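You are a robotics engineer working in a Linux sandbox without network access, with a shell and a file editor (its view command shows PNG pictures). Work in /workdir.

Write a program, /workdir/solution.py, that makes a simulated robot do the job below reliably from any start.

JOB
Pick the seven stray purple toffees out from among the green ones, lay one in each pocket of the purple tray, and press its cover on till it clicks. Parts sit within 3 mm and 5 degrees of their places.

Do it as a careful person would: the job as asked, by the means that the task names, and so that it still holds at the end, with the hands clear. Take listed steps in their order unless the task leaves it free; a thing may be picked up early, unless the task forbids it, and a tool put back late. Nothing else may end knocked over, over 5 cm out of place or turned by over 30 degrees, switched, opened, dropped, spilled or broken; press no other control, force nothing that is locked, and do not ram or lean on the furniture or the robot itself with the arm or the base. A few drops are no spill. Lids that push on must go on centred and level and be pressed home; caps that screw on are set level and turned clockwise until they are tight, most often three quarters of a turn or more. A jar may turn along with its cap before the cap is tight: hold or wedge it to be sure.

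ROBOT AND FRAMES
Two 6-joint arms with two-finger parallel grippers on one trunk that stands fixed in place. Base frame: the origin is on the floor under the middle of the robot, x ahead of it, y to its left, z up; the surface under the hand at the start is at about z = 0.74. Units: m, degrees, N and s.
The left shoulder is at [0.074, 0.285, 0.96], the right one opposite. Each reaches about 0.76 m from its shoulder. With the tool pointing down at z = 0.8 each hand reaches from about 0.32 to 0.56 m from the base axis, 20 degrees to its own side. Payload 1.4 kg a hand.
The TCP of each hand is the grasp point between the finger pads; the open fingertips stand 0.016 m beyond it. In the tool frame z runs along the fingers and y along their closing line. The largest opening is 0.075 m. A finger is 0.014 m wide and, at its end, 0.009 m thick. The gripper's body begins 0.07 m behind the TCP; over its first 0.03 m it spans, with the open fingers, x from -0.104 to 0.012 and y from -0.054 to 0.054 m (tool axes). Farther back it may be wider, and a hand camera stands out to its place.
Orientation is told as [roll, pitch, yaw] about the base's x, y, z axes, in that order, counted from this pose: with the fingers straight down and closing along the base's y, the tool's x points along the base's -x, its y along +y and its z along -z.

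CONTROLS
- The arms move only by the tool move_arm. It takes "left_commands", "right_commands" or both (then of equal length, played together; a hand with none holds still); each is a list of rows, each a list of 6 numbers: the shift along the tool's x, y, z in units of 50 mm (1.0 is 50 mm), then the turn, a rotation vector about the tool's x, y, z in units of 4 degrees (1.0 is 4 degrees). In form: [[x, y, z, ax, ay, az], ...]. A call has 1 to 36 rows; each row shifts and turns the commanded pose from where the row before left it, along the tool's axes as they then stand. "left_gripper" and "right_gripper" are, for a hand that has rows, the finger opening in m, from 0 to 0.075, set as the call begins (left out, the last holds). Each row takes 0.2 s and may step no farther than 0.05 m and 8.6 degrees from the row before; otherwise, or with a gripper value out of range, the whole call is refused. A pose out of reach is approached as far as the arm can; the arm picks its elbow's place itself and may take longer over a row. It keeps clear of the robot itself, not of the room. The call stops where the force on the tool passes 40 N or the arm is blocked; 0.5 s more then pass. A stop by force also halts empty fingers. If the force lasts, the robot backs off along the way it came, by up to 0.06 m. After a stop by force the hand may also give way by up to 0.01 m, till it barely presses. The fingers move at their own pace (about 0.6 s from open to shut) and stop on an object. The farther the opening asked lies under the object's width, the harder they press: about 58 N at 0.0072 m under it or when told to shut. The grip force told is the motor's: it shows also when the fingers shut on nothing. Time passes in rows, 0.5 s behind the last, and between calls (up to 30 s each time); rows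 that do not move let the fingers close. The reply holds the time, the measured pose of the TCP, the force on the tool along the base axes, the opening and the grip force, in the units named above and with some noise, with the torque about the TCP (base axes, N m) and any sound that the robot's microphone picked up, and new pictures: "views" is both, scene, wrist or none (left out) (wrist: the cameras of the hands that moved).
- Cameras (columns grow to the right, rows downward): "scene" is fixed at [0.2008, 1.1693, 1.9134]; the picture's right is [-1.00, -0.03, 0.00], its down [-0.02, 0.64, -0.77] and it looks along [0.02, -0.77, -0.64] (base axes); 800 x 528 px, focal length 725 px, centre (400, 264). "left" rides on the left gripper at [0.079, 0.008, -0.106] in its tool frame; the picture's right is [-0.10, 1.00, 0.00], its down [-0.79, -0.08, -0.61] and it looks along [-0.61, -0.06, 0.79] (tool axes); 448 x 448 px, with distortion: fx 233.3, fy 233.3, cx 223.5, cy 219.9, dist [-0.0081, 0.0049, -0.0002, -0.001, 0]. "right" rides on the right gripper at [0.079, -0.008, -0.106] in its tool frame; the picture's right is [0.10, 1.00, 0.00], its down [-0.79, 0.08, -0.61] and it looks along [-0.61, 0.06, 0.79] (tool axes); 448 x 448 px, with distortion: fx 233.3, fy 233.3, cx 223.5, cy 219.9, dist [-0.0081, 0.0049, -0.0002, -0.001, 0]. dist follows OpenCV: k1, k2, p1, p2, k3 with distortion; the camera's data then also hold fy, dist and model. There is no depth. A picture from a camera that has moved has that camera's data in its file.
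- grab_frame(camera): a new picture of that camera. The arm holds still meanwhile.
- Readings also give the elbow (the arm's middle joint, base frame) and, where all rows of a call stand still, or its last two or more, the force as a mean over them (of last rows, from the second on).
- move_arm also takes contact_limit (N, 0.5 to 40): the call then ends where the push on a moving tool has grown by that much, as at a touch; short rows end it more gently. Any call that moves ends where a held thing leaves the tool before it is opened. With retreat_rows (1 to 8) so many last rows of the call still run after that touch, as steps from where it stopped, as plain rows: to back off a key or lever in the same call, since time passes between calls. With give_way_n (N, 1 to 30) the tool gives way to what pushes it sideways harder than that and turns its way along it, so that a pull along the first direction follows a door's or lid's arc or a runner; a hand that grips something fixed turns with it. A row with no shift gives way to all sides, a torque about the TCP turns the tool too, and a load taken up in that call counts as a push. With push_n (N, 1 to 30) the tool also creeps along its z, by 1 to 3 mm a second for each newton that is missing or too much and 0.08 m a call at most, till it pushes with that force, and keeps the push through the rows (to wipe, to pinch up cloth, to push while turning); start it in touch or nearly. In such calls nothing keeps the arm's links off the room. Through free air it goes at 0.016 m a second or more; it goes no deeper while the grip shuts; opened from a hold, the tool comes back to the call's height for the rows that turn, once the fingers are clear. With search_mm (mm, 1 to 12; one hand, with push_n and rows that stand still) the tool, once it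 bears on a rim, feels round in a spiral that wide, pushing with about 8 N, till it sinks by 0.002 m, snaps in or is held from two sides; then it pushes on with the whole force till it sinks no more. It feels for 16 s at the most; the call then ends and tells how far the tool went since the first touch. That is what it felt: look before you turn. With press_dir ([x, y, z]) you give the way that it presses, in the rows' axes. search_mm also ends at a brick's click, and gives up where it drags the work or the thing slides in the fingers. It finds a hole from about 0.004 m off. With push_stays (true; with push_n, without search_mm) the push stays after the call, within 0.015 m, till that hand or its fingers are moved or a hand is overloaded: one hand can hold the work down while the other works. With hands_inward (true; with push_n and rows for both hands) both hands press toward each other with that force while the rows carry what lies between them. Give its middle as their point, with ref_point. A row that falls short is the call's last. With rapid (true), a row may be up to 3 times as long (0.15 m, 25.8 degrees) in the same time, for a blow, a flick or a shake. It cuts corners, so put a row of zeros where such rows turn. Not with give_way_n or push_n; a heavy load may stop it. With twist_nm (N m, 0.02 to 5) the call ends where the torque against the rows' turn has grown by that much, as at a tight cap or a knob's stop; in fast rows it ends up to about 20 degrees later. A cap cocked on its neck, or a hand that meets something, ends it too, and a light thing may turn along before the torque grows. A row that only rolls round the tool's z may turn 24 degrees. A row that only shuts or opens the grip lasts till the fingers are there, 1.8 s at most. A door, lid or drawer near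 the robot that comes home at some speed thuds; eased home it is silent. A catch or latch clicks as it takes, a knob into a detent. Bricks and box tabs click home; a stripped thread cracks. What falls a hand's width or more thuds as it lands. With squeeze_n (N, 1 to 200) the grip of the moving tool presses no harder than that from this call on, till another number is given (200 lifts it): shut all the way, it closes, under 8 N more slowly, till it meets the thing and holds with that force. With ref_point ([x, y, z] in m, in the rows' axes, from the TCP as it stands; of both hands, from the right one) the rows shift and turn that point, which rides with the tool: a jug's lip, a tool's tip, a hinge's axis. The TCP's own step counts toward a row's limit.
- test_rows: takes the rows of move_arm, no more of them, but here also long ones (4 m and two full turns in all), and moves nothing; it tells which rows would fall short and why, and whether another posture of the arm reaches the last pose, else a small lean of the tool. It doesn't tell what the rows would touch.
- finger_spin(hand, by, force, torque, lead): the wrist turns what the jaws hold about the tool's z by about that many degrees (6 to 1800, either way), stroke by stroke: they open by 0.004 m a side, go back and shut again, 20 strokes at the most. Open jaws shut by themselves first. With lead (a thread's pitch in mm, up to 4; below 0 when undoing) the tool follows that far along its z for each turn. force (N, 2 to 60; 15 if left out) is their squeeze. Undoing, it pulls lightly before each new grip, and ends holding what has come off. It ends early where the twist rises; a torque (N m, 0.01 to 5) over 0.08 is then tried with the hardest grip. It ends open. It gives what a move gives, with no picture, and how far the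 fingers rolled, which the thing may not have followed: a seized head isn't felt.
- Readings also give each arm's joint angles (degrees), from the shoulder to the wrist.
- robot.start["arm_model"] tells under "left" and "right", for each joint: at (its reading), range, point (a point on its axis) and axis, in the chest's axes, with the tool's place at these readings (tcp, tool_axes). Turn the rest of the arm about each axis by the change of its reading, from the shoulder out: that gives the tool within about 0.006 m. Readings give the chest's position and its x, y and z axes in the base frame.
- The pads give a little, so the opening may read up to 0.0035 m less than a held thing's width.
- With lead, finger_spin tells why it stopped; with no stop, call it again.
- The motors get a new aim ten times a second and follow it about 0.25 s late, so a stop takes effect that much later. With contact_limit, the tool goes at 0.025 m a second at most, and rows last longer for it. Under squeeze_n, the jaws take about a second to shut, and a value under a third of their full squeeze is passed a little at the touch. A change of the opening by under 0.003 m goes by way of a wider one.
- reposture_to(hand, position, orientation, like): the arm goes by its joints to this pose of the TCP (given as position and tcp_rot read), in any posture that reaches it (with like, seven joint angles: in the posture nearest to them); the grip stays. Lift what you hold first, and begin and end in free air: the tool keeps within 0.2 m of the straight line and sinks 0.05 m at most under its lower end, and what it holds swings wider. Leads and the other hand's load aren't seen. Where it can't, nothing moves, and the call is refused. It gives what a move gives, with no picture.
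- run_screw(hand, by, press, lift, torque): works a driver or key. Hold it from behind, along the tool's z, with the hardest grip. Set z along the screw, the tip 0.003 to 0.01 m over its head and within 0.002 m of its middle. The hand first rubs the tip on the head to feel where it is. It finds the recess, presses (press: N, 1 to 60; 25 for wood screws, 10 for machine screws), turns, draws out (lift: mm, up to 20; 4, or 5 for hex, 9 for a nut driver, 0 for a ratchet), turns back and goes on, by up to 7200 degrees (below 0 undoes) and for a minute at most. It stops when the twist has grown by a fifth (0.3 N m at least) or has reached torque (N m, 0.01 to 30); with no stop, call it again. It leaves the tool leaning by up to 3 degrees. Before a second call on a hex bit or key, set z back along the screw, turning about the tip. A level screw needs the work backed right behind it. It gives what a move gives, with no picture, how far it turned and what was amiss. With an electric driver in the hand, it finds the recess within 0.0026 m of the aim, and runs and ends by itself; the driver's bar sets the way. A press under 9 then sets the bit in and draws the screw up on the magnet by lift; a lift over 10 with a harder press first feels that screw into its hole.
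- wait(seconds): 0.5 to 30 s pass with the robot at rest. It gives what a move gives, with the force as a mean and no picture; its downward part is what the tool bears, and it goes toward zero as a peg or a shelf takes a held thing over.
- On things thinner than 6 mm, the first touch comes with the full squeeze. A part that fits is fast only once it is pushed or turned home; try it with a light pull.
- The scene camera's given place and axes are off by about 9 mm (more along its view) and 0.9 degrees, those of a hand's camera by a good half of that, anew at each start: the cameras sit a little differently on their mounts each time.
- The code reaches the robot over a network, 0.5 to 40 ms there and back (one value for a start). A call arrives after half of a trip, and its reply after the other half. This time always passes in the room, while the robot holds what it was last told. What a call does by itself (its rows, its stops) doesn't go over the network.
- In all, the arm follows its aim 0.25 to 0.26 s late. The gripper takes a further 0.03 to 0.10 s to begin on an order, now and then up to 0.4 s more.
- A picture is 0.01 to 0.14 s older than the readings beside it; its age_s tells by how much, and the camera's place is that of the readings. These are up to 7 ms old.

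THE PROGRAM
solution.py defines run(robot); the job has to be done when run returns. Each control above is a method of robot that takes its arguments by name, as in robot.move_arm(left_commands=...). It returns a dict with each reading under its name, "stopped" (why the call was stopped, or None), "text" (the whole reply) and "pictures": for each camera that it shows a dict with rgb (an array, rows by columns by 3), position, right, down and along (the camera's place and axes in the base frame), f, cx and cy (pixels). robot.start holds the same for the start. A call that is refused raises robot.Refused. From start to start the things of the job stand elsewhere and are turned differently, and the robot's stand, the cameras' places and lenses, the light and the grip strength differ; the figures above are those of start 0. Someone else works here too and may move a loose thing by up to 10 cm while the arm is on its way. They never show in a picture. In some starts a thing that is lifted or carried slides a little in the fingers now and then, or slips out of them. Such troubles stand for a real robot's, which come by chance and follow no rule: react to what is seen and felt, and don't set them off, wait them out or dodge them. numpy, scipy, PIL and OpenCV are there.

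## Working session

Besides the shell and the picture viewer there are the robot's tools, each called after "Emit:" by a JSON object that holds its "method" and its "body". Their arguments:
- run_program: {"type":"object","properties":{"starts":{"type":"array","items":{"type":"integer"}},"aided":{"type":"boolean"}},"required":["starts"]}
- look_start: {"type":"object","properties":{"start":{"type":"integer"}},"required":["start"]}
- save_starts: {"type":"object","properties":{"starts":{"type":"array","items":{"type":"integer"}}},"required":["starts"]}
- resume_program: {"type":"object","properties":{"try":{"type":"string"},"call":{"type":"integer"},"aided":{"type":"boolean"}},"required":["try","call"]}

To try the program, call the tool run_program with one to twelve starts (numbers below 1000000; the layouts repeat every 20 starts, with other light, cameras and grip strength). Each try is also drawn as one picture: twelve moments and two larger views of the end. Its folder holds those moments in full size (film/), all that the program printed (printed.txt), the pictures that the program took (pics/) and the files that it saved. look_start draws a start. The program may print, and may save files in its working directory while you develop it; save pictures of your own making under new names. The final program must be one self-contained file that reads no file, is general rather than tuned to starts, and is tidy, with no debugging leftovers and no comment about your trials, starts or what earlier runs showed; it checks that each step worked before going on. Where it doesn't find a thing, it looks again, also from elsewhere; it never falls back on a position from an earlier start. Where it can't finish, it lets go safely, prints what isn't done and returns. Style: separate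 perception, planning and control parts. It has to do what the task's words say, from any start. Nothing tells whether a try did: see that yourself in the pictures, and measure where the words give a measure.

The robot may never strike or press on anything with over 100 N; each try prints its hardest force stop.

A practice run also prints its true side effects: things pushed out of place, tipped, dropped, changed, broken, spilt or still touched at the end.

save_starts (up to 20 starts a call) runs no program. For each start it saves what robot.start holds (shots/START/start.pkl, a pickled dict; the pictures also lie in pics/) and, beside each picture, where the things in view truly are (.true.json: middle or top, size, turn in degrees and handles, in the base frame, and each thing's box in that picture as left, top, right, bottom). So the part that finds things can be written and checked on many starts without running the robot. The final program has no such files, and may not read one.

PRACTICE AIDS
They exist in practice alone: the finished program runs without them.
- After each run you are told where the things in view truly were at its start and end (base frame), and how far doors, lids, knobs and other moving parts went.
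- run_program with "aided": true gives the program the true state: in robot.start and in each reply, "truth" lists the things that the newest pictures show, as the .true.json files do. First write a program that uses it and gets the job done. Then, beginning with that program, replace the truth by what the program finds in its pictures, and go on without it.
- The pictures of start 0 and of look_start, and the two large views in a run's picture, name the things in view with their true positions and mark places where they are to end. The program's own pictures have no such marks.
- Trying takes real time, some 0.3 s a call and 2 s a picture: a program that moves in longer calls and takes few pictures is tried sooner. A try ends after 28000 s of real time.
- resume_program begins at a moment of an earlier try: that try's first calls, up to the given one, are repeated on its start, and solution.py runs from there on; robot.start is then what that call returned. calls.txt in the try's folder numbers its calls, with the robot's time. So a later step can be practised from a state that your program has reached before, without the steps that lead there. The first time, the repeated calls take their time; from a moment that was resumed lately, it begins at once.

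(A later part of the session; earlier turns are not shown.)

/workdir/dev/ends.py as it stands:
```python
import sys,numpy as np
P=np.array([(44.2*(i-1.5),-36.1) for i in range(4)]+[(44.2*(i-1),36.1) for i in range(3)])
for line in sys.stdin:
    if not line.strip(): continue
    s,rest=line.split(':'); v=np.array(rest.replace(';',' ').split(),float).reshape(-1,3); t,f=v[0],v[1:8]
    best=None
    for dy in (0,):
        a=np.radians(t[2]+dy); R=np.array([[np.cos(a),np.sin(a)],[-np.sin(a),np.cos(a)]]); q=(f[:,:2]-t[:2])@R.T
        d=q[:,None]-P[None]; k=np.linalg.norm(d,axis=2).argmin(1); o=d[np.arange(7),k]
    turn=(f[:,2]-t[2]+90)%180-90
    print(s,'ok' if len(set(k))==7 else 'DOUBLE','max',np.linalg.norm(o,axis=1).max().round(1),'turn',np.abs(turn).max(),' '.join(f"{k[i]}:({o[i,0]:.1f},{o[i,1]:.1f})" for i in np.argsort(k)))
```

View /workdir/runs/053_start92549/film.png

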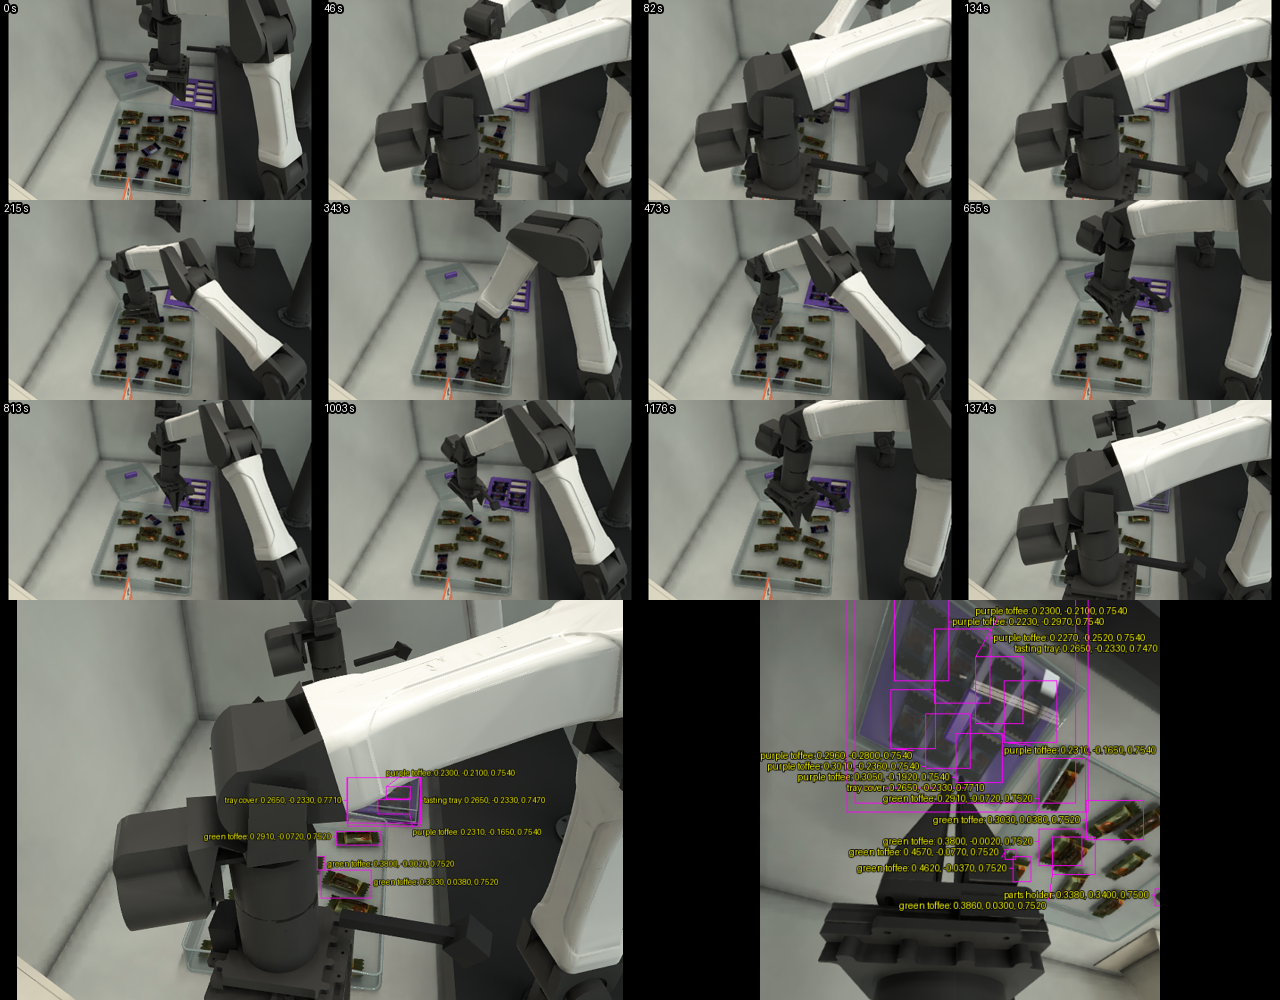

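Emit:
{"method": "run_program", "body": {"starts": [20209,41224,63053,88882,150017,264801,377776,402468,555509,611144]}}

```text
start 20209: the program ran to its end; ended at 986 s after 760 calls; force stops 0; side effects: none; picture: runs/054_start20209/film.png
truly, at the start (base frame, m): tasting tray middle [0.238, -0.232, 0.747], turned -94.0 degrees; purple toffee middle [0.287, 0.138, 0.752], turned 172.0 degrees; purple toffee middle [0.283, -0.009, 0.752], turned 168.0 degrees; purple toffee middle [0.381, 0.178, 0.752], turned -11.0 degrees; purple toffee middle [0.366, 0.079, 0.752], turned 134.0 degrees; purple toffee middle [0.371, -0.059, 0.752], turned -83.0 degrees; purple toffee middle [0.448, 0.133, 0.752], turned 9.0 degrees; purple toffee middle [0.465, 0.02, 0.752], turned -177.0 degrees; tray cover middle [0.504, -0.283, 0.765], turned -58.0 degrees; stand post middle [0.293, 0.375, 0.795], turned -90.0 degrees; lollipop sign middle [0.385, 0.34, 0.807], turned -90.0 degrees; stand post middle [0.293, 0.305, 0.795], turned -90.0 degrees; parts holder middle [0.338, 0.34, 0.75], turned -90.0 degrees; stand base middle [0.318, 0.565, 0.753], turned -90.0 degrees; stand shelf middle [0.193, 0.565, 0.749], turned -90.0 degrees; green toffee middle [0.302, 0.193, 0.752], turned -89.0 degrees
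truly, at the end (base frame, m): tasting tray middle [0.266, -0.235, 0.747], turned -94.0 degrees; purple toffee middle [0.234, -0.167, 0.754], turned 88.0 degrees; purple toffee middle [0.299, -0.283, 0.754], turned 86.0 degrees; purple toffee middle [0.228, -0.253, 0.754], turned 86.0 degrees; purple toffee middle [0.302, -0.236, 0.754], turned 86.0 degrees; purple toffee middle [0.304, -0.191, 0.754], turned -94.0 degrees; purple toffee middle [0.225, -0.298, 0.754], turned 89.0 degrees; purple toffee middle [0.231, -0.209, 0.754], turned -94.0 degrees; tray cover middle [0.266, -0.235, 0.771], turned -94.0 degrees; lollipop sign middle [0.385, 0.34, 0.807], turned -90.0 degrees; stand post middle [0.293, 0.305, 0.795], turned -90.0 degrees; green toffee middle [0.291, -0.072, 0.752], turned 99.0 degrees; parts holder middle [0.338, 0.34, 0.75], turned -90.0 degrees; green toffee middle [0.457, -0.077, 0.752], turned -94.0 degrees; green toffee middle [0.374, -0.006, 0.752], turned -87.0 degrees; green toffee middle [0.462, -0.037, 0.752], turned 98.0 degrees
Done.

start 41224: the program ran to its end; ended at 979 s after 719 calls; force stops 0; side effects: none; picture: runs/054_start41224/film.png
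truly, at the start (base frame, m): tasting tray middle [0.242, -0.272, 0.747], turned -97.0 degrees; purple toffee middle [0.236, 0.135, 0.752], turned 172.0 degrees; purple toffee middle [0.23, -0.012, 0.752], turned 168.0 degrees; purple toffee middle [0.331, 0.174, 0.752], turned -11.0 degrees; purple toffee middle [0.315, 0.075, 0.752], turned 134.0 degrees; purple toffee middle [0.318, -0.063, 0.752], turned -83.0 degrees; purple toffee middle [0.397, 0.129, 0.752], turned 9.0 degrees; purple toffee middle [0.413, 0.016, 0.752], turned -177.0 degrees; tray cover middle [0.501, -0.298, 0.765], turned -143.0 degrees; stand post middle [0.293, 0.375, 0.795], turned -90.0 degrees; lollipop sign middle [0.385, 0.34, 0.807], turned -90.0 degrees; stand post middle [0.293, 0.305, 0.795], turned -90.0 degrees; parts holder middle [0.338, 0.34, 0.75], turned -90.0 degrees; stand base middle [0.318, 0.565, 0.753], turned -90.0 degrees; stand shelf middle [0.193, 0.565, 0.749], turned -90.0 degrees; green toffee middle [0.252, 0.19, 0.752], turned -89.0 degrees
truly, at the end (base frame, m): tasting tray middle [0.27, -0.275, 0.747], turned -97.0 degrees; purple toffee middle [0.308, -0.28, 0.754], turned 85.0 degrees; purple toffee middle [0.242, -0.204, 0.754], turned 83.0 degrees; purple toffee middle [0.232, -0.293, 0.754], turned 83.0 degrees; purple toffee middle [0.301, -0.322, 0.754], turned 82.0 degrees; purple toffee middle [0.236, -0.25, 0.754], turned 83.0 degrees; purple toffee middle [0.225, -0.337, 0.754], turned 84.0 degrees; purple toffee middle [0.312, -0.236, 0.754], turned 81.0 degrees; tray cover middle [0.27, -0.275, 0.771], turned -97.0 degrees; lollipop sign middle [0.385, 0.34, 0.807], turned -90.0 degrees; green toffee middle [0.238, -0.076, 0.752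], turned 99.0 degrees; parts holder middle [0.338, 0.34, 0.75], turned -90.0 degrees; green toffee middle [0.404, -0.082, 0.752], turned -94.0 degrees; green toffee middle [0.409, -0.042, 0.752], turned 98.0 degrees; green toffee middle [0.321, -0.01, 0.752], turned -87.0 degrees; green toffee middle [0.252, 0.189, 0.752], turned -89.0 degrees
Done.

start 63053: the program ran to its end; ended at 697 s after 519 calls; force stops 0; side effects: none; picture: runs/054_start63053/film.png
truly, at the start (base frame, m): tasting tray middle [0.246, -0.289, 0.747], turned -77.0 degrees; purple toffee middle [0.188, 0.124, 0.752], turned 177.0 degrees; purple toffee middle [0.195, -0.023, 0.752], turned 173.0 degrees; purple toffee middle [0.278, 0.172, 0.752], turned -6.0 degrees; purple toffee middle [0.272, 0.072, 0.752], turned 139.0 degrees; purple toffee middle [0.287, -0.065, 0.752], turned -78.0 degrees; purple toffee middle [0.349, 0.133, 0.752], turned 14.0 degrees; purple toffee middle [0.374, 0.021, 0.752], turned -172.0 degrees; tray cover middle [0.506, -0.282, 0.765], turned -42.0 degrees; green toffee middle [0.295, 0.025, 0.752], turned 98.0 degrees; low sweet bin middle [0.282, 0.052, 0.765], turned -85.0 degrees; green toffee middle [0.286, -0.012, 0.752], turned -82.0 degrees; green toffee middle [0.211, 0.025, 0.752], turned -101.0 degrees; green toffee middle [0.349, 0.079, 0.752], turned -72.0 degrees; green toffee middle [0.193, 0.073, 0.752], turned 82.0 degrees; green toffee middle [0.263, 0.123, 0.752], turned -91.0 degrees
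truly, at the end (base frame, m): tasting tray middle [0.272, -0.284, 0.747], turned -77.0 degrees; purple toffee middle [0.308, -0.276, 0.754], turned 103.0 degrees; purple toffee middle [0.234, -0.272, 0.754], turned 103.0 degrees; purple toffee middle [0.317, -0.319, 0.754], turned 103.0 degrees; purple toffee middle [0.297, -0.231, 0.754], turned 103.0 degrees; purple toffee middle [0.254, -0.356, 0.754], turned 103.0 degrees; purple toffee middle [0.223, -0.228, 0.754], turned -78.0 degrees; purple toffee middle [0.244, -0.312, 0.754], turned 103.0 degrees; tray cover middle [0.272, -0.284, 0.771], turned -77.0 degrees; stand post middle [0.293, 0.375, 0.795], turned -90.0 degrees; lollipop sign middle [0.385, 0.34, 0.807], turned -90.0 degrees; stand post middle [0.293, 0.305, 0.795], turned -90.0 degrees; parts holder middle [0.338, 0.34, 0.75], turned -90.0 degrees; green toffee middle [0.242, -0.081, 0.752], turned 104.0 degrees; green toffee middle [0.408, -0.073, 0.752], turned -89.0 degrees; stand base middle [0.318, 0.565, 0.753], turned -90.0 degrees
Done.

start 88882: the program ran to its end; ended at 728 s after 560 calls; force stops 0; side effects: none; picture: runs/054_start88882/film.png
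truly, at the start (base frame, m): tasting tray middle [0.268, -0.294, 0.747], turned -89.0 degrees; purple toffee middle [0.244, 0.125, 0.752], turned 176.0 degrees; purple toffee middle [0.25, -0.022, 0.752], turned 172.0 degrees; purple toffee middle [0.335, 0.171, 0.752], turned -7.0 degrees; purple toffee middle [0.327, 0.072, 0.752], turned 138.0 degrees; purple toffee middle [0.341, -0.066, 0.752], turned -79.0 degrees; purple toffee middle [0.405, 0.131, 0.752], turned 13.0 degrees; purple toffee middle [0.429, 0.02, 0.752], turned -173.0 degrees; tray cover middle [0.507, -0.297, 0.765], turned 129.0 degrees; green toffee middle [0.266, 0.025, 0.752], turned -102.0 degrees; green toffee middle [0.34, -0.013, 0.752], turned -83.0 degrees; green toffee middle [0.249, 0.074, 0.752], turned 81.0 degrees; green toffee middle [0.35, 0.024, 0.752], turned 97.0 degrees; low sweet bin middle [0.338, 0.051, 0.765], turned -86.0 degrees; green toffee middle [0.263, -0.085, 0.752], turned 103.0 degrees; green toffee middle [0.319, 0.123, 0.752], turned -92.0 degrees
truly, at the end (base frame, m): tasting tray middle [0.268, -0.294, 0.747], turned -89.0 degrees; purple toffee middle [0.303, -0.295, 0.754], turned 91.0 degrees; purple toffee middle [0.231, -0.273, 0.754], turned 88.0 degrees; purple toffee middle [0.303, -0.249, 0.754], turned -89.0 degrees; purple toffee middle [0.306, -0.338, 0.754], turned 92.0 degrees; purple toffee middle [0.233, -0.362, 0.754], turned -90.0 degrees; purple toffee middle [0.232, -0.318, 0.754], turned 91.0 degrees; purple toffee middle [0.232, -0.228, 0.754], turned 89.0 degrees; tray cover middle [0.268, -0.294, 0.771], turned 90.0 degrees; lollipop sign middle [0.385, 0.34, 0.807], turned -90.0 degrees; stand post middle [0.293,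 0.305, 0.795], turned -90.0 degrees; parts holder middle [0.338, 0.34, 0.75], turned -90.0 degrees; green toffee middle [0.262, -0.085, 0.752], turned 103.0 degrees; green toffee middle [0.428, -0.077, 0.752], turned -90.0 degrees; green toffee middle [0.255, 0.181, 0.752], turned -85.0 degrees; green toffee middle [0.34, -0.013, 0.752], turned -83.0 degrees
Trying again: the load slipped out
Done.

start 150017: the program ran to its end; ended at 757 s after 586 calls; force stops 1, the hardest at 42 N; side effects: none; picture: runs/054_start150017/film.png
truly, at the start (base frame, m): tasting tray middle [0.236, -0.256, 0.747], turned -91.0 degrees; purple toffee middle [0.205, 0.114, 0.752], turned 175.0 degrees; purple toffee middle [0.208, -0.033, 0.752], turned 171.0 degrees; purple toffee middle [0.296, 0.159, 0.752], turned -8.0 degrees; purple toffee middle [0.287, 0.059, 0.752], turned 137.0 degrees; purple toffee middle [0.298, -0.079, 0.752], turned -80.0 degrees; purple toffee middle [0.366, 0.117, 0.752], turned 12.0 degrees; purple toffee middle [0.388, 0.006, 0.752], turned -174.0 degrees; tray cover middle [0.459, -0.303, 0.765], turned -114.0 degrees; green toffee middle [0.298, -0.025, 0.752], turned -84.0 degrees; green toffee middle [0.308, 0.011, 0.752], turned 96.0 degrees; green toffee middle [0.225, 0.014, 0.752], turned -103.0 degrees; low sweet bin middle [0.297, 0.039, 0.765], turned -87.0 degrees; green toffee middle [0.208, 0.063, 0.752], turned 80.0 degrees; green toffee middle [0.219, -0.096, 0.752], turned 102.0 degrees; green toffee middle [0.364, 0.064, 0.752], turned -74.0 degrees
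truly, at the end (base frame, m): tasting tray middle [0.274, -0.258, 0.747], turned -91.0 degrees; purple toffee middle [0.311, -0.26, 0.754], turned 91.0 degrees; purple toffee middle [0.239, -0.191, 0.754], turned 91.0 degrees; purple toffee middle [0.236, -0.324, 0.754], turned 90.0 degrees; purple toffee middle [0.308, -0.304, 0.754], turned 90.0 degrees; purple toffee middle [0.238, -0.278, 0.754], turned 89.0 degrees; purple toffee middle [0.308, -0.215, 0.754], turned -90.0 degrees; purple toffee middle [0.237, -0.237, 0.754], turned 89.0 degrees; tray cover middle [0.274, -0.258, 0.771], turned -91.0 degrees; stand post middle [0.293, 0.375, 0.795], turned -90.0 degrees; lollipop sign middle [0.385, 0.34, 0.807], turned -90.0 degrees; stand post middle [0.293, 0.305, 0.795], turned -90.0 degrees; green toffee middle [0.243, -0.098, 0.752], turned 103.0 degrees; green toffee middle [0.409, -0.093, 0.752], turned -90.0 degrees; parts holder middle [0.338, 0.34, 0.75], turned -90.0 degrees; green toffee middle [0.412, -0.052, 0.752], turned 102.0 degrees
Trying again: the cover has caught on the tray's edge
Done.

start 264801: the program ran to its end; ended at 792 s after 594 calls; force stops 0; side effects: none; picture: runs/054_start264801/film.png
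truly, at the start (base frame, m): tasting tray middle [0.253, -0.243, 0.747], turned -88.0 degrees; purple toffee middle [0.249, 0.159, 0.752], turned 159.0 degrees; purple toffee middle [0.212, 0.017, 0.752], turned 155.0 degrees; purple toffee middle [0.35, 0.177, 0.752], turned -24.0 degrees; purple toffee middle [0.314, 0.084, 0.752], turned 121.0 degrees; purple toffee middle [0.287, -0.052, 0.752], turned -96.0 degrees; purple toffee middle [0.405, 0.118, 0.752], turned -4.0 degrees; purple toffee middle [0.396, 0.005, 0.752], turned 170.0 degrees; tray cover middle [0.461, -0.261, 0.765], turned -79.0 degrees; green toffee middle [0.242, 0.057, 0.752], turned -119.0 degrees; green toffee middle [0.302, -0.001, 0.752], turned -100.0 degrees; green toffee middle [0.321, 0.032, 0.752], turned 80.0 degrees; low sweet bin middle [0.318, 0.061, 0.765], turned -103.0 degrees; green toffee middle [0.239, 0.109, 0.752], turned 64.0 degrees; green toffee middle [0.206, -0.047, 0.752], turned 86.0 degrees; green toffee middle [0.321, 0.136, 0.752], turned -109.0 degrees
truly, at the end (base frame, m): tasting tray middle [0.272, -0.243, 0.747], turned -88.0 degrees; purple toffee middle [0.31, -0.242, 0.754], turned 91.0 degrees; purple toffee middle [0.236, -0.222, 0.754], turned 91.0 degrees; purple toffee middle [0.307, -0.197, 0.754], turned 92.0 degrees; purple toffee middle [0.31, -0.286, 0.754], turned 92.0 degrees; purple toffee middle [0.239, -0.312, 0.754], turned -88.0 degrees; purple toffee middle [0.237, -0.265, 0.754], turned -87.0 degrees; purple toffee middle [0.235, -0.177, 0.754], turned 92.0 degrees; tray cover middle [0.272, -0.243, 0.771], turned -89.0 degrees; stand post middle [0.293, 0.375, 0.795], turned -90.0 degrees; lollipop sign middle [0.385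, 0.34, 0.807], turned -90.0 degrees; stand post middle [0.293, 0.305, 0.795], turned -90.0 degrees; green toffee middle [0.367, -0.088, 0.752], turned -107.0 degrees; parts holder middle [0.338, 0.34, 0.75], turned -90.0 degrees; green toffee middle [0.381, -0.05, 0.752], turned 85.0 degrees; green toffee middle [0.206, -0.047, 0.752], turned 86.0 degrees
Done.

start 377776: the program ran to its end; ended at 739 s after 560 calls; force stops 0; side effects: none; picture: runs/054_start377776/film.png
truly, at the start (base frame, m): tasting tray middle [0.24, -0.27, 0.747], turned -88.0 degrees; purple toffee middle [0.217, 0.1, 0.752], turned 175.0 degrees; purple toffee middle [0.22, -0.047, 0.752], turned 171.0 degrees; purple toffee middle [0.309, 0.145, 0.752], turned -8.0 degrees; purple toffee middle [0.299, 0.045, 0.752], turned 137.0 degrees; purple toffee middle [0.31, -0.092, 0.752], turned -80.0 degrees; purple toffee middle [0.378, 0.103, 0.752], turned 12.0 degrees; purple toffee middle [0.4, -0.009, 0.752], turned -174.0 degrees; tray cover middle [0.443, -0.309, 0.765], turned -98.0 degrees; green toffee middle [0.237, 0.0, 0.752], turned -103.0 degrees; green toffee middle [0.311, -0.039, 0.752], turned -84.0 degrees; green toffee middle [0.321, -0.003, 0.752], turned 96.0 degrees; low sweet bin middle [0.309, 0.025, 0.765], turned -87.0 degrees; green toffee middle [0.221, 0.049, 0.752], turned 80.0 degrees; green toffee middle [0.231, -0.11, 0.752], turned 102.0 degrees; green toffee middle [0.292, 0.097, 0.752], turned -93.0 degrees
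truly, at the end (base frame, m): tasting tray middle [0.257, -0.27, 0.747], turned -88.0 degrees; purple toffee middle [0.293, -0.313, 0.754], turned 91.0 degrees; purple toffee middle [0.291, -0.225, 0.754], turned 92.0 degrees; purple toffee middle [0.22, -0.25, 0.754], turned 91.0 degrees; purple toffee middle [0.292, -0.269, 0.754], turned 92.0 degrees; purple toffee middle [0.222, -0.294, 0.754], turned -87.0 degrees; purple toffee middle [0.216, -0.204, 0.754], turned 94.0 degrees; purple toffee middle [0.224, -0.336, 0.754], turned 93.0 degrees; tray cover middle [0.257, -0.27, 0.771], turned -88.0 degrees; stand post middle [0.293, 0.375, 0.795], turned -90.0 degrees; lollipop sign middle [0.385, 0.34, 0.807], turned -90.0 degrees; stand post middle [0.293, 0.305, 0.795], turned -90.0 degrees; green toffee middle [0.243, -0.109, 0.752], turned 102.0 degrees; green toffee middle [0.409, -0.104, 0.752], turned -91.0 degrees; parts holder middle [0.338, 0.34, 0.75], turned -90.0 degrees; green toffee middle [0.322, -0.038, 0.752], turned -84.0 degrees
Done.

start 402468: the program ran to its end; ended at 766 s after 597 calls; force stops 0; side effects: none; picture: runs/054_start402468/film.png
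truly, at the start (base frame, m): tasting tray middle [0.25, -0.301, 0.747], turned -80.0 degrees; purple toffee middle [0.303, 0.105, 0.752], turned 172.0 degrees; purple toffee middle [0.297, -0.041, 0.752], turned 168.0 degrees; purple toffee middle [0.397, 0.145, 0.752], turned -11.0 degrees; purple toffee middle [0.382, 0.046, 0.752], turned 134.0 degrees; purple toffee middle [0.385, -0.092, 0.752], turned -83.0 degrees; purple toffee middle [0.464, 0.099, 0.752], turned 9.0 degrees; purple toffee middle [0.479, -0.014, 0.752], turned -177.0 degrees; tray cover middle [0.513, -0.289, 0.765], turned 28.0 degrees; green toffee middle [0.304, 0.054, 0.752], turned 77.0 degrees; green toffee middle [0.317, 0.004, 0.752], turned -106.0 degrees; green toffee middle [0.378, 0.098, 0.752], turned -96.0 degrees; low sweet bin middle [0.39, 0.025, 0.765], turned -90.0 degrees; green toffee middle [0.4, -0.003, 0.752], turned 93.0 degrees; green toffee middle [0.388, -0.039, 0.752], turned -87.0 degrees; green toffee middle [0.319, 0.16, 0.752], turned -89.0 degrees
truly, at the end (base frame, m): tasting tray middle [0.278, -0.296, 0.747], turned -80.0 degrees; purple toffee middle [0.314, -0.29, 0.754], turned 100.0 degrees; purple toffee middle [0.254, -0.37, 0.754], turned 100.0 degrees; purple toffee middle [0.246, -0.325, 0.754], turned 100.0 degrees; purple toffee middle [0.306, -0.247, 0.754], turned 101.0 degrees; purple toffee middle [0.24, -0.28, 0.754], turned -80.0 degrees; purple toffee middle [0.23, -0.237, 0.754], turned -80.0 degrees; purple toffee middle [0.323, -0.334, 0.754], turned 99.0 degrees; tray cover middle [0.278, -0.296, 0.771], turned -80.0 degrees; stand post middle [0.293, 0.375, 0.795], turned -90.0 degrees; lollipop sign middle [0.385,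 0.34, 0.807], turned -90.0 degrees; green toffee middle [0.304, -0.105, 0.752], turned 99.0 degrees; parts holder middle [0.338, 0.34, 0.75], turned -90.0 degrees; green toffee middle [0.47, -0.111, 0.752], turned -94.0 degrees; stand base middle [0.318, 0.565, 0.753], turned -90.0 degrees; green toffee middle [0.388, -0.039, 0.752], turned -87.0 degrees
Done.

start 555509: the program ran to its end; ended at 870 s after 673 calls; force stops 0; side effects: none; picture: runs/054_start555509/film.png
truly, at the start (base frame, m): tasting tray middle [0.238, -0.232, 0.747], turned -94.0 degrees; purple toffee middle [0.287, 0.138, 0.752], turned 172.0 degrees; purple toffee middle [0.283, -0.009, 0.752], turned 168.0 degrees; purple toffee middle [0.381, 0.178, 0.752], turned -11.0 degrees; purple toffee middle [0.366, 0.079, 0.752], turned 134.0 degrees; purple toffee middle [0.371, -0.059, 0.752], turned -83.0 degrees; purple toffee middle [0.448, 0.133, 0.752], turned 9.0 degrees; purple toffee middle [0.465, 0.02, 0.752], turned -177.0 degrees; tray cover middle [0.504, -0.283, 0.765], turned -58.0 degrees; stand post middle [0.293, 0.375, 0.795], turned -90.0 degrees; lollipop sign middle [0.385, 0.34, 0.807], turned -90.0 degrees; stand post middle [0.293, 0.305, 0.795], turned -90.0 degrees; parts holder middle [0.338, 0.34, 0.75], turned -90.0 degrees; green toffee middle [0.291, -0.072, 0.752], turned 99.0 degrees; stand base middle [0.318, 0.565, 0.753], turned -90.0 degrees; stand shelf middle [0.193, 0.565, 0.749], turned -90.0 degrees
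truly, at the end (base frame, m): tasting tray middle [0.268, -0.234, 0.747], turned -94.0 degrees; purple toffee middle [0.304, -0.237, 0.754], turned 86.0 degrees; purple toffee middle [0.238, -0.165, 0.754], turned 86.0 degrees; purple toffee middle [0.233, -0.252, 0.754], turned 86.0 degrees; purple toffee middle [0.302, -0.282, 0.754], turned 86.0 degrees; purple toffee middle [0.232, -0.208, 0.754], turned -94.0 degrees; purple toffee middle [0.228, -0.296, 0.754], turned -93.0 degrees; purple toffee middle [0.307, -0.192, 0.754], turned 87.0 degrees; tray cover middle [0.268, -0.234, 0.771], turned -94.0 degrees; green toffee middle [0.291, -0.072, 0.752], turned 99.0 degrees; parts holder middle [0.338, 0.34, 0.75], turned -90.0 degrees; green toffee middle [0.457, -0.077, 0.752], turned -94.0 degrees; green toffee middle [0.373, -0.005, 0.752], turned -87.0 degrees; green toffee middle [0.462, -0.037, 0.752], turned 98.0 degrees; green toffee middle [0.302, 0.037, 0.752], turned -106.0 degrees; green toffee middle [0.302, 0.193, 0.752], turned -89.0 degrees
Done.

start 611144: the program ran to its end; ended at 848 s after 636 calls; force stops 0; side effects: none; picture: runs/054_start611144/film.png
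truly, at the start (base frame, m): tasting tray middle [0.242, -0.272, 0.747], turned -97.0 degrees; purple toffee middle [0.236, 0.135, 0.752], turned 172.0 degrees; purple toffee middle [0.23, -0.012, 0.752], turned 168.0 degrees; purple toffee middle [0.331, 0.174, 0.752], turned -11.0 degrees; purple toffee middle [0.315, 0.075, 0.752], turned 134.0 degrees; purple toffee middle [0.318, -0.063, 0.752], turned -83.0 degrees; purple toffee middle [0.397, 0.129, 0.752], turned 9.0 degrees; purple toffee middle [0.413, 0.016, 0.752], turned -177.0 degrees; tray cover middle [0.501, -0.298, 0.765], turned -143.0 degrees; green toffee middle [0.251, 0.034, 0.752], turned -106.0 degrees; green toffee middle [0.322, -0.01, 0.752], turned -87.0 degrees; green toffee middle [0.334, 0.026, 0.752], turned 93.0 degrees; low sweet bin middle [0.324, 0.054, 0.765], turned -90.0 degrees; green toffee middle [0.237, 0.084, 0.752], turned 77.0 degrees; green toffee middle [0.238, -0.075, 0.752], turned 99.0 degrees; green toffee middle [0.311, 0.127, 0.752], turned -96.0 degrees
truly, at the end (base frame, m): tasting tray middle [0.269, -0.275, 0.747], turned -96.0 degrees; purple toffee middle [0.241, -0.206, 0.754], turned 82.0 degrees; purple toffee middle [0.237, -0.249, 0.754], turned 84.0 degrees; purple toffee middle [0.224, -0.338, 0.754], turned 82.0 degrees; purple toffee middle [0.298, -0.323, 0.754], turned 85.0 degrees; purple toffee middle [0.311, -0.236, 0.754], turned -100.0 degrees; purple toffee middle [0.23, -0.292, 0.754], turned 83.0 degrees; purple toffee middle [0.305, -0.28, 0.754], turned 83.0 degrees; tray cover middle [0.269, -0.275, 0.771], turned -96.0 degrees; stand post middle [0.293, 0.375, 0.795], turned -90.0 degrees; lollipop sign middle [0.385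, 0.34, 0.807], turned -90.0 degrees; parts holder middle [0.338, 0.34, 0.75], turned -90.0 degrees; green toffee middle [0.238, -0.075, 0.752], turned 99.0 degrees; green toffee middle [0.404, -0.081, 0.752], turned -94.0 degrees; green toffee middle [0.409, -0.041, 0.752], turned 98.0 degrees; green toffee middle [0.322, -0.01, 0.752], turned -87.0 degrees
Done.
```

```bash
cd /workdir; python3 dev/ends.py <<'E'
20209: 266 -235 -94; 234 -167 88; 299 -283 86; 228 -253 86; 302 -236 86; 304 -191 -94; 225 -298 89; 231 -209 -94
41224: 270 -275 -97; 308 -280 85; 242 -204 83; 232 -293 83; 301 -322 82; 236 -250 83; 225 -337 84; 312 -236 81
63053: 272 -284 -77; 308 -276 103; 234 -272 103; 317 -319 103; 297 -231 103; 254 -356 103; 223 -228 -78; 244 -312 103
88882: 268 -294 -89; 303 -295 91; 231 -273 88; 303 -249 -89; 306 -338 92; 233 -362 -90; 232 -318 91; 232 -228 89
150017: 274 -258 -91; 311 -260 91; 239 -191 91; 236 -324 90; 308 -304 90; 238 -278 89; 308 -215 -90; 237 -237 89
264801: 272 -243 -88; 310 -242 91; 236 -222 91; 307 -197 92; 310 -286 92; 239 -312 -88; 237 -265 -87; 235 -177 92
377776: 257 -270 -88; 293 -313 91; 291 -225 92; 220 -250 91; 292 -269 92; 222 -294 -87; 216 -204 94; 224 -336 93
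402468: 278 -296 -80; 314 -290 100; 254 -370 100; 246 -325 100; 306 -247 101; 240 -280 -80; 230 -237 -80; 323 -334 99
555509: 268 -234 -94; 304 -237 86; 238 -165 86; 233 -252 86; 302 -282 86; 232 -208 -94; 228 -296 -93; 307 -192 87
611144: 269 -275 -96; 241 -206 82; 237 -249 84; 224 -338 82; 298 -323 85; 311 -236 -100; 230 -292 83; 305 -280 83
E
grep -vE "move_arm$" runs/054_start150017/calls.txt | head; tail -3 runs/054_start150017/calls.txt; ls runs/054_start150017/pics | tail -5; cmp solution.py runs/054_start150017/solution.py && echo same
```

```text
20209 ok max 2.7 turn 3.0 0:(0.7,-0.6) 1:(-1.4,-0.6) 2:(-1.5,-0.6) 3:(-0.6,-0.4) 4:(-2.3,-1.3) 5:(-1.5,-0.1) 6:(1.4,0.2)
41224 ok max 2.3 turn 2.0 0:(-0.8,-0.3) 1:(1.4,-0.7) 2:(0.4,0.6) 3:(0.7,-1.0) 4:(0.4,0.8) 5:(0.3,2.2) 6:(-1.3,0.4)
63053 ok max 2.8 turn 1.0 0:(0.7,1.0) 1:(1.9,1.8) 2:(-1.1,2.5) 3:(-0.2,2.4) 4:(-1.8,0.2) 5:(0.3,0.8) 6:(0.0,-0.1)
88882 ok max 2.0 turn 3.0 0:(-0.3,1.3) 1:(0.5,-0.5) 2:(1.3,-0.3) 3:(1.1,-0.1) 4:(-0.2,-0.3) 5:(1.6,-1.1) 6:(0.5,1.1)
150017 ok max 2.9 turn 2.0 0:(-0.1,-0.1) 1:(1.7,-1.3) 2:(-1.5,0.5) 3:(0.4,-0.7) 4:(0.6,-2.9) 5:(1.4,0.9) 6:(1.2,-1.3)
264801 ok max 1.9 turn 1.0 0:(-1.0,1.4) 1:(-0.1,0.9) 2:(-1.3,0.4) 3:(1.5,0.7) 4:(-0.6,0.5) 5:(0.3,1.9) 6:(0.1,0.4)
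377776 ok max 2.8 turn 2.0 0:(-1.1,-2.6) 1:(0.8,-0.2) 2:(0.7,0.3) 3:(-1.5,0.8) 4:(0.4,-0.6) 5:(0.2,-1.1) 6:(0.0,-1.6)
402468 ok max 2.4 turn 1.0 0:(-0.1,-0.9) 1:(-0.3,1.5) 2:(0.9,-0.4) 3:(2.4,-0.4) 4:(0.8,-0.0) 5:(0.3,0.4) 6:(1.0,1.6)
555509 ok max 3.0 turn 1.0 0:(-0.4,1.4) 1:(-1.3,-1.6) 2:(-1.7,2.4) 3:(-1.7,0.5) 4:(-0.4,-0.1) 5:(0.5,0.0) 6:(1.3,1.2)
611144 ok max 2.3 turn 4.0 0:(0.6,1.0) 1:(-0.4,1.6) 2:(-1.1,-0.9) 3:(1.1,-2.1) 4:(1.0,1.6) 5:(1.2,0.2) 6:(0.5,-2.2)
584 753.9 s move_arm
585 755.9 s move_arm
586 756.7 s move_arm
627_right.png
629_right.json
629_right.png
639_right.json
639_right.png
same
```

View /workdir/runs/054_start150017/film.png

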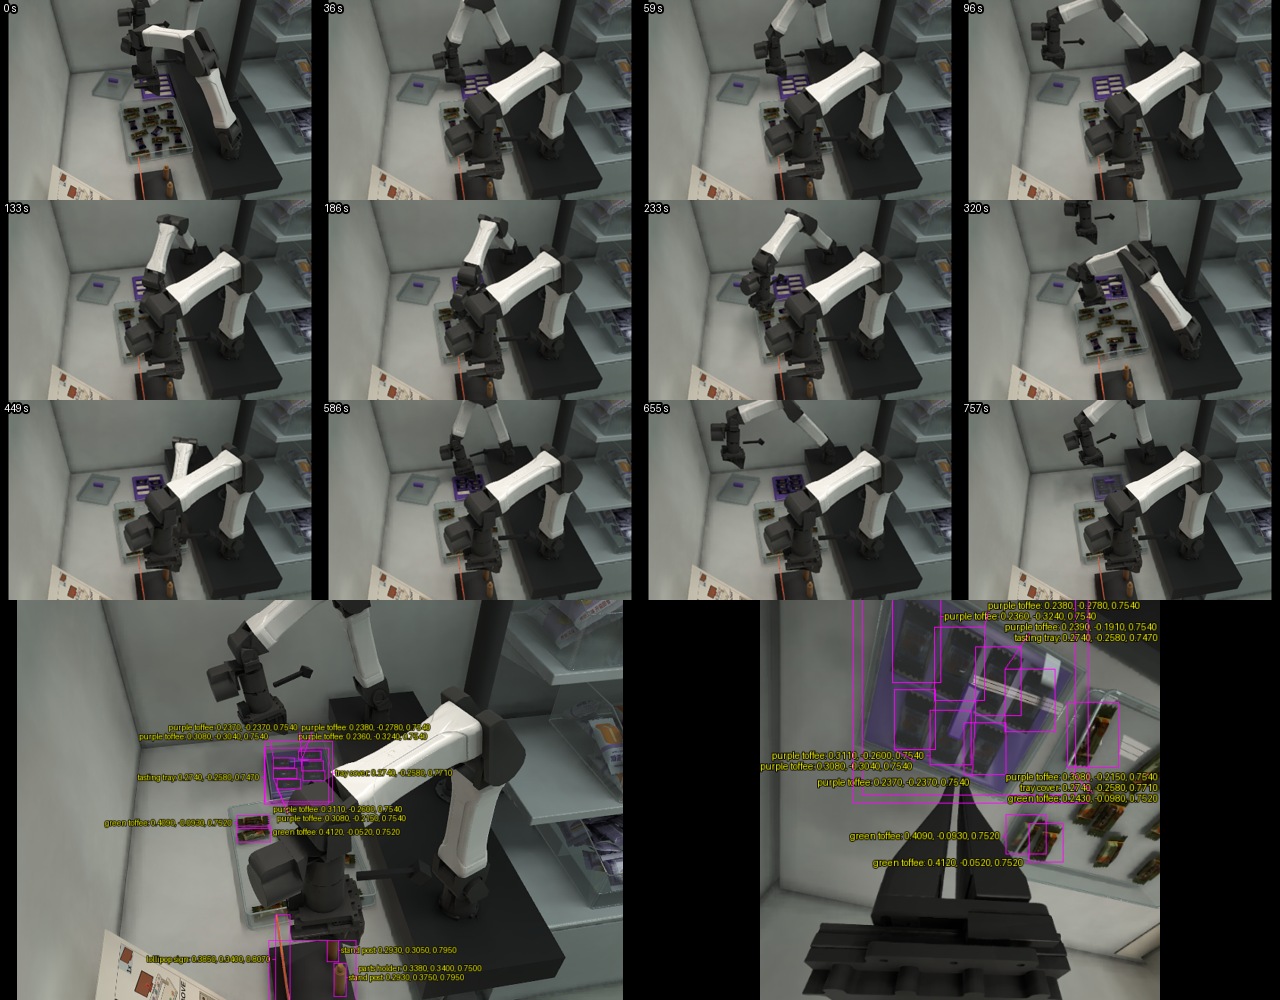

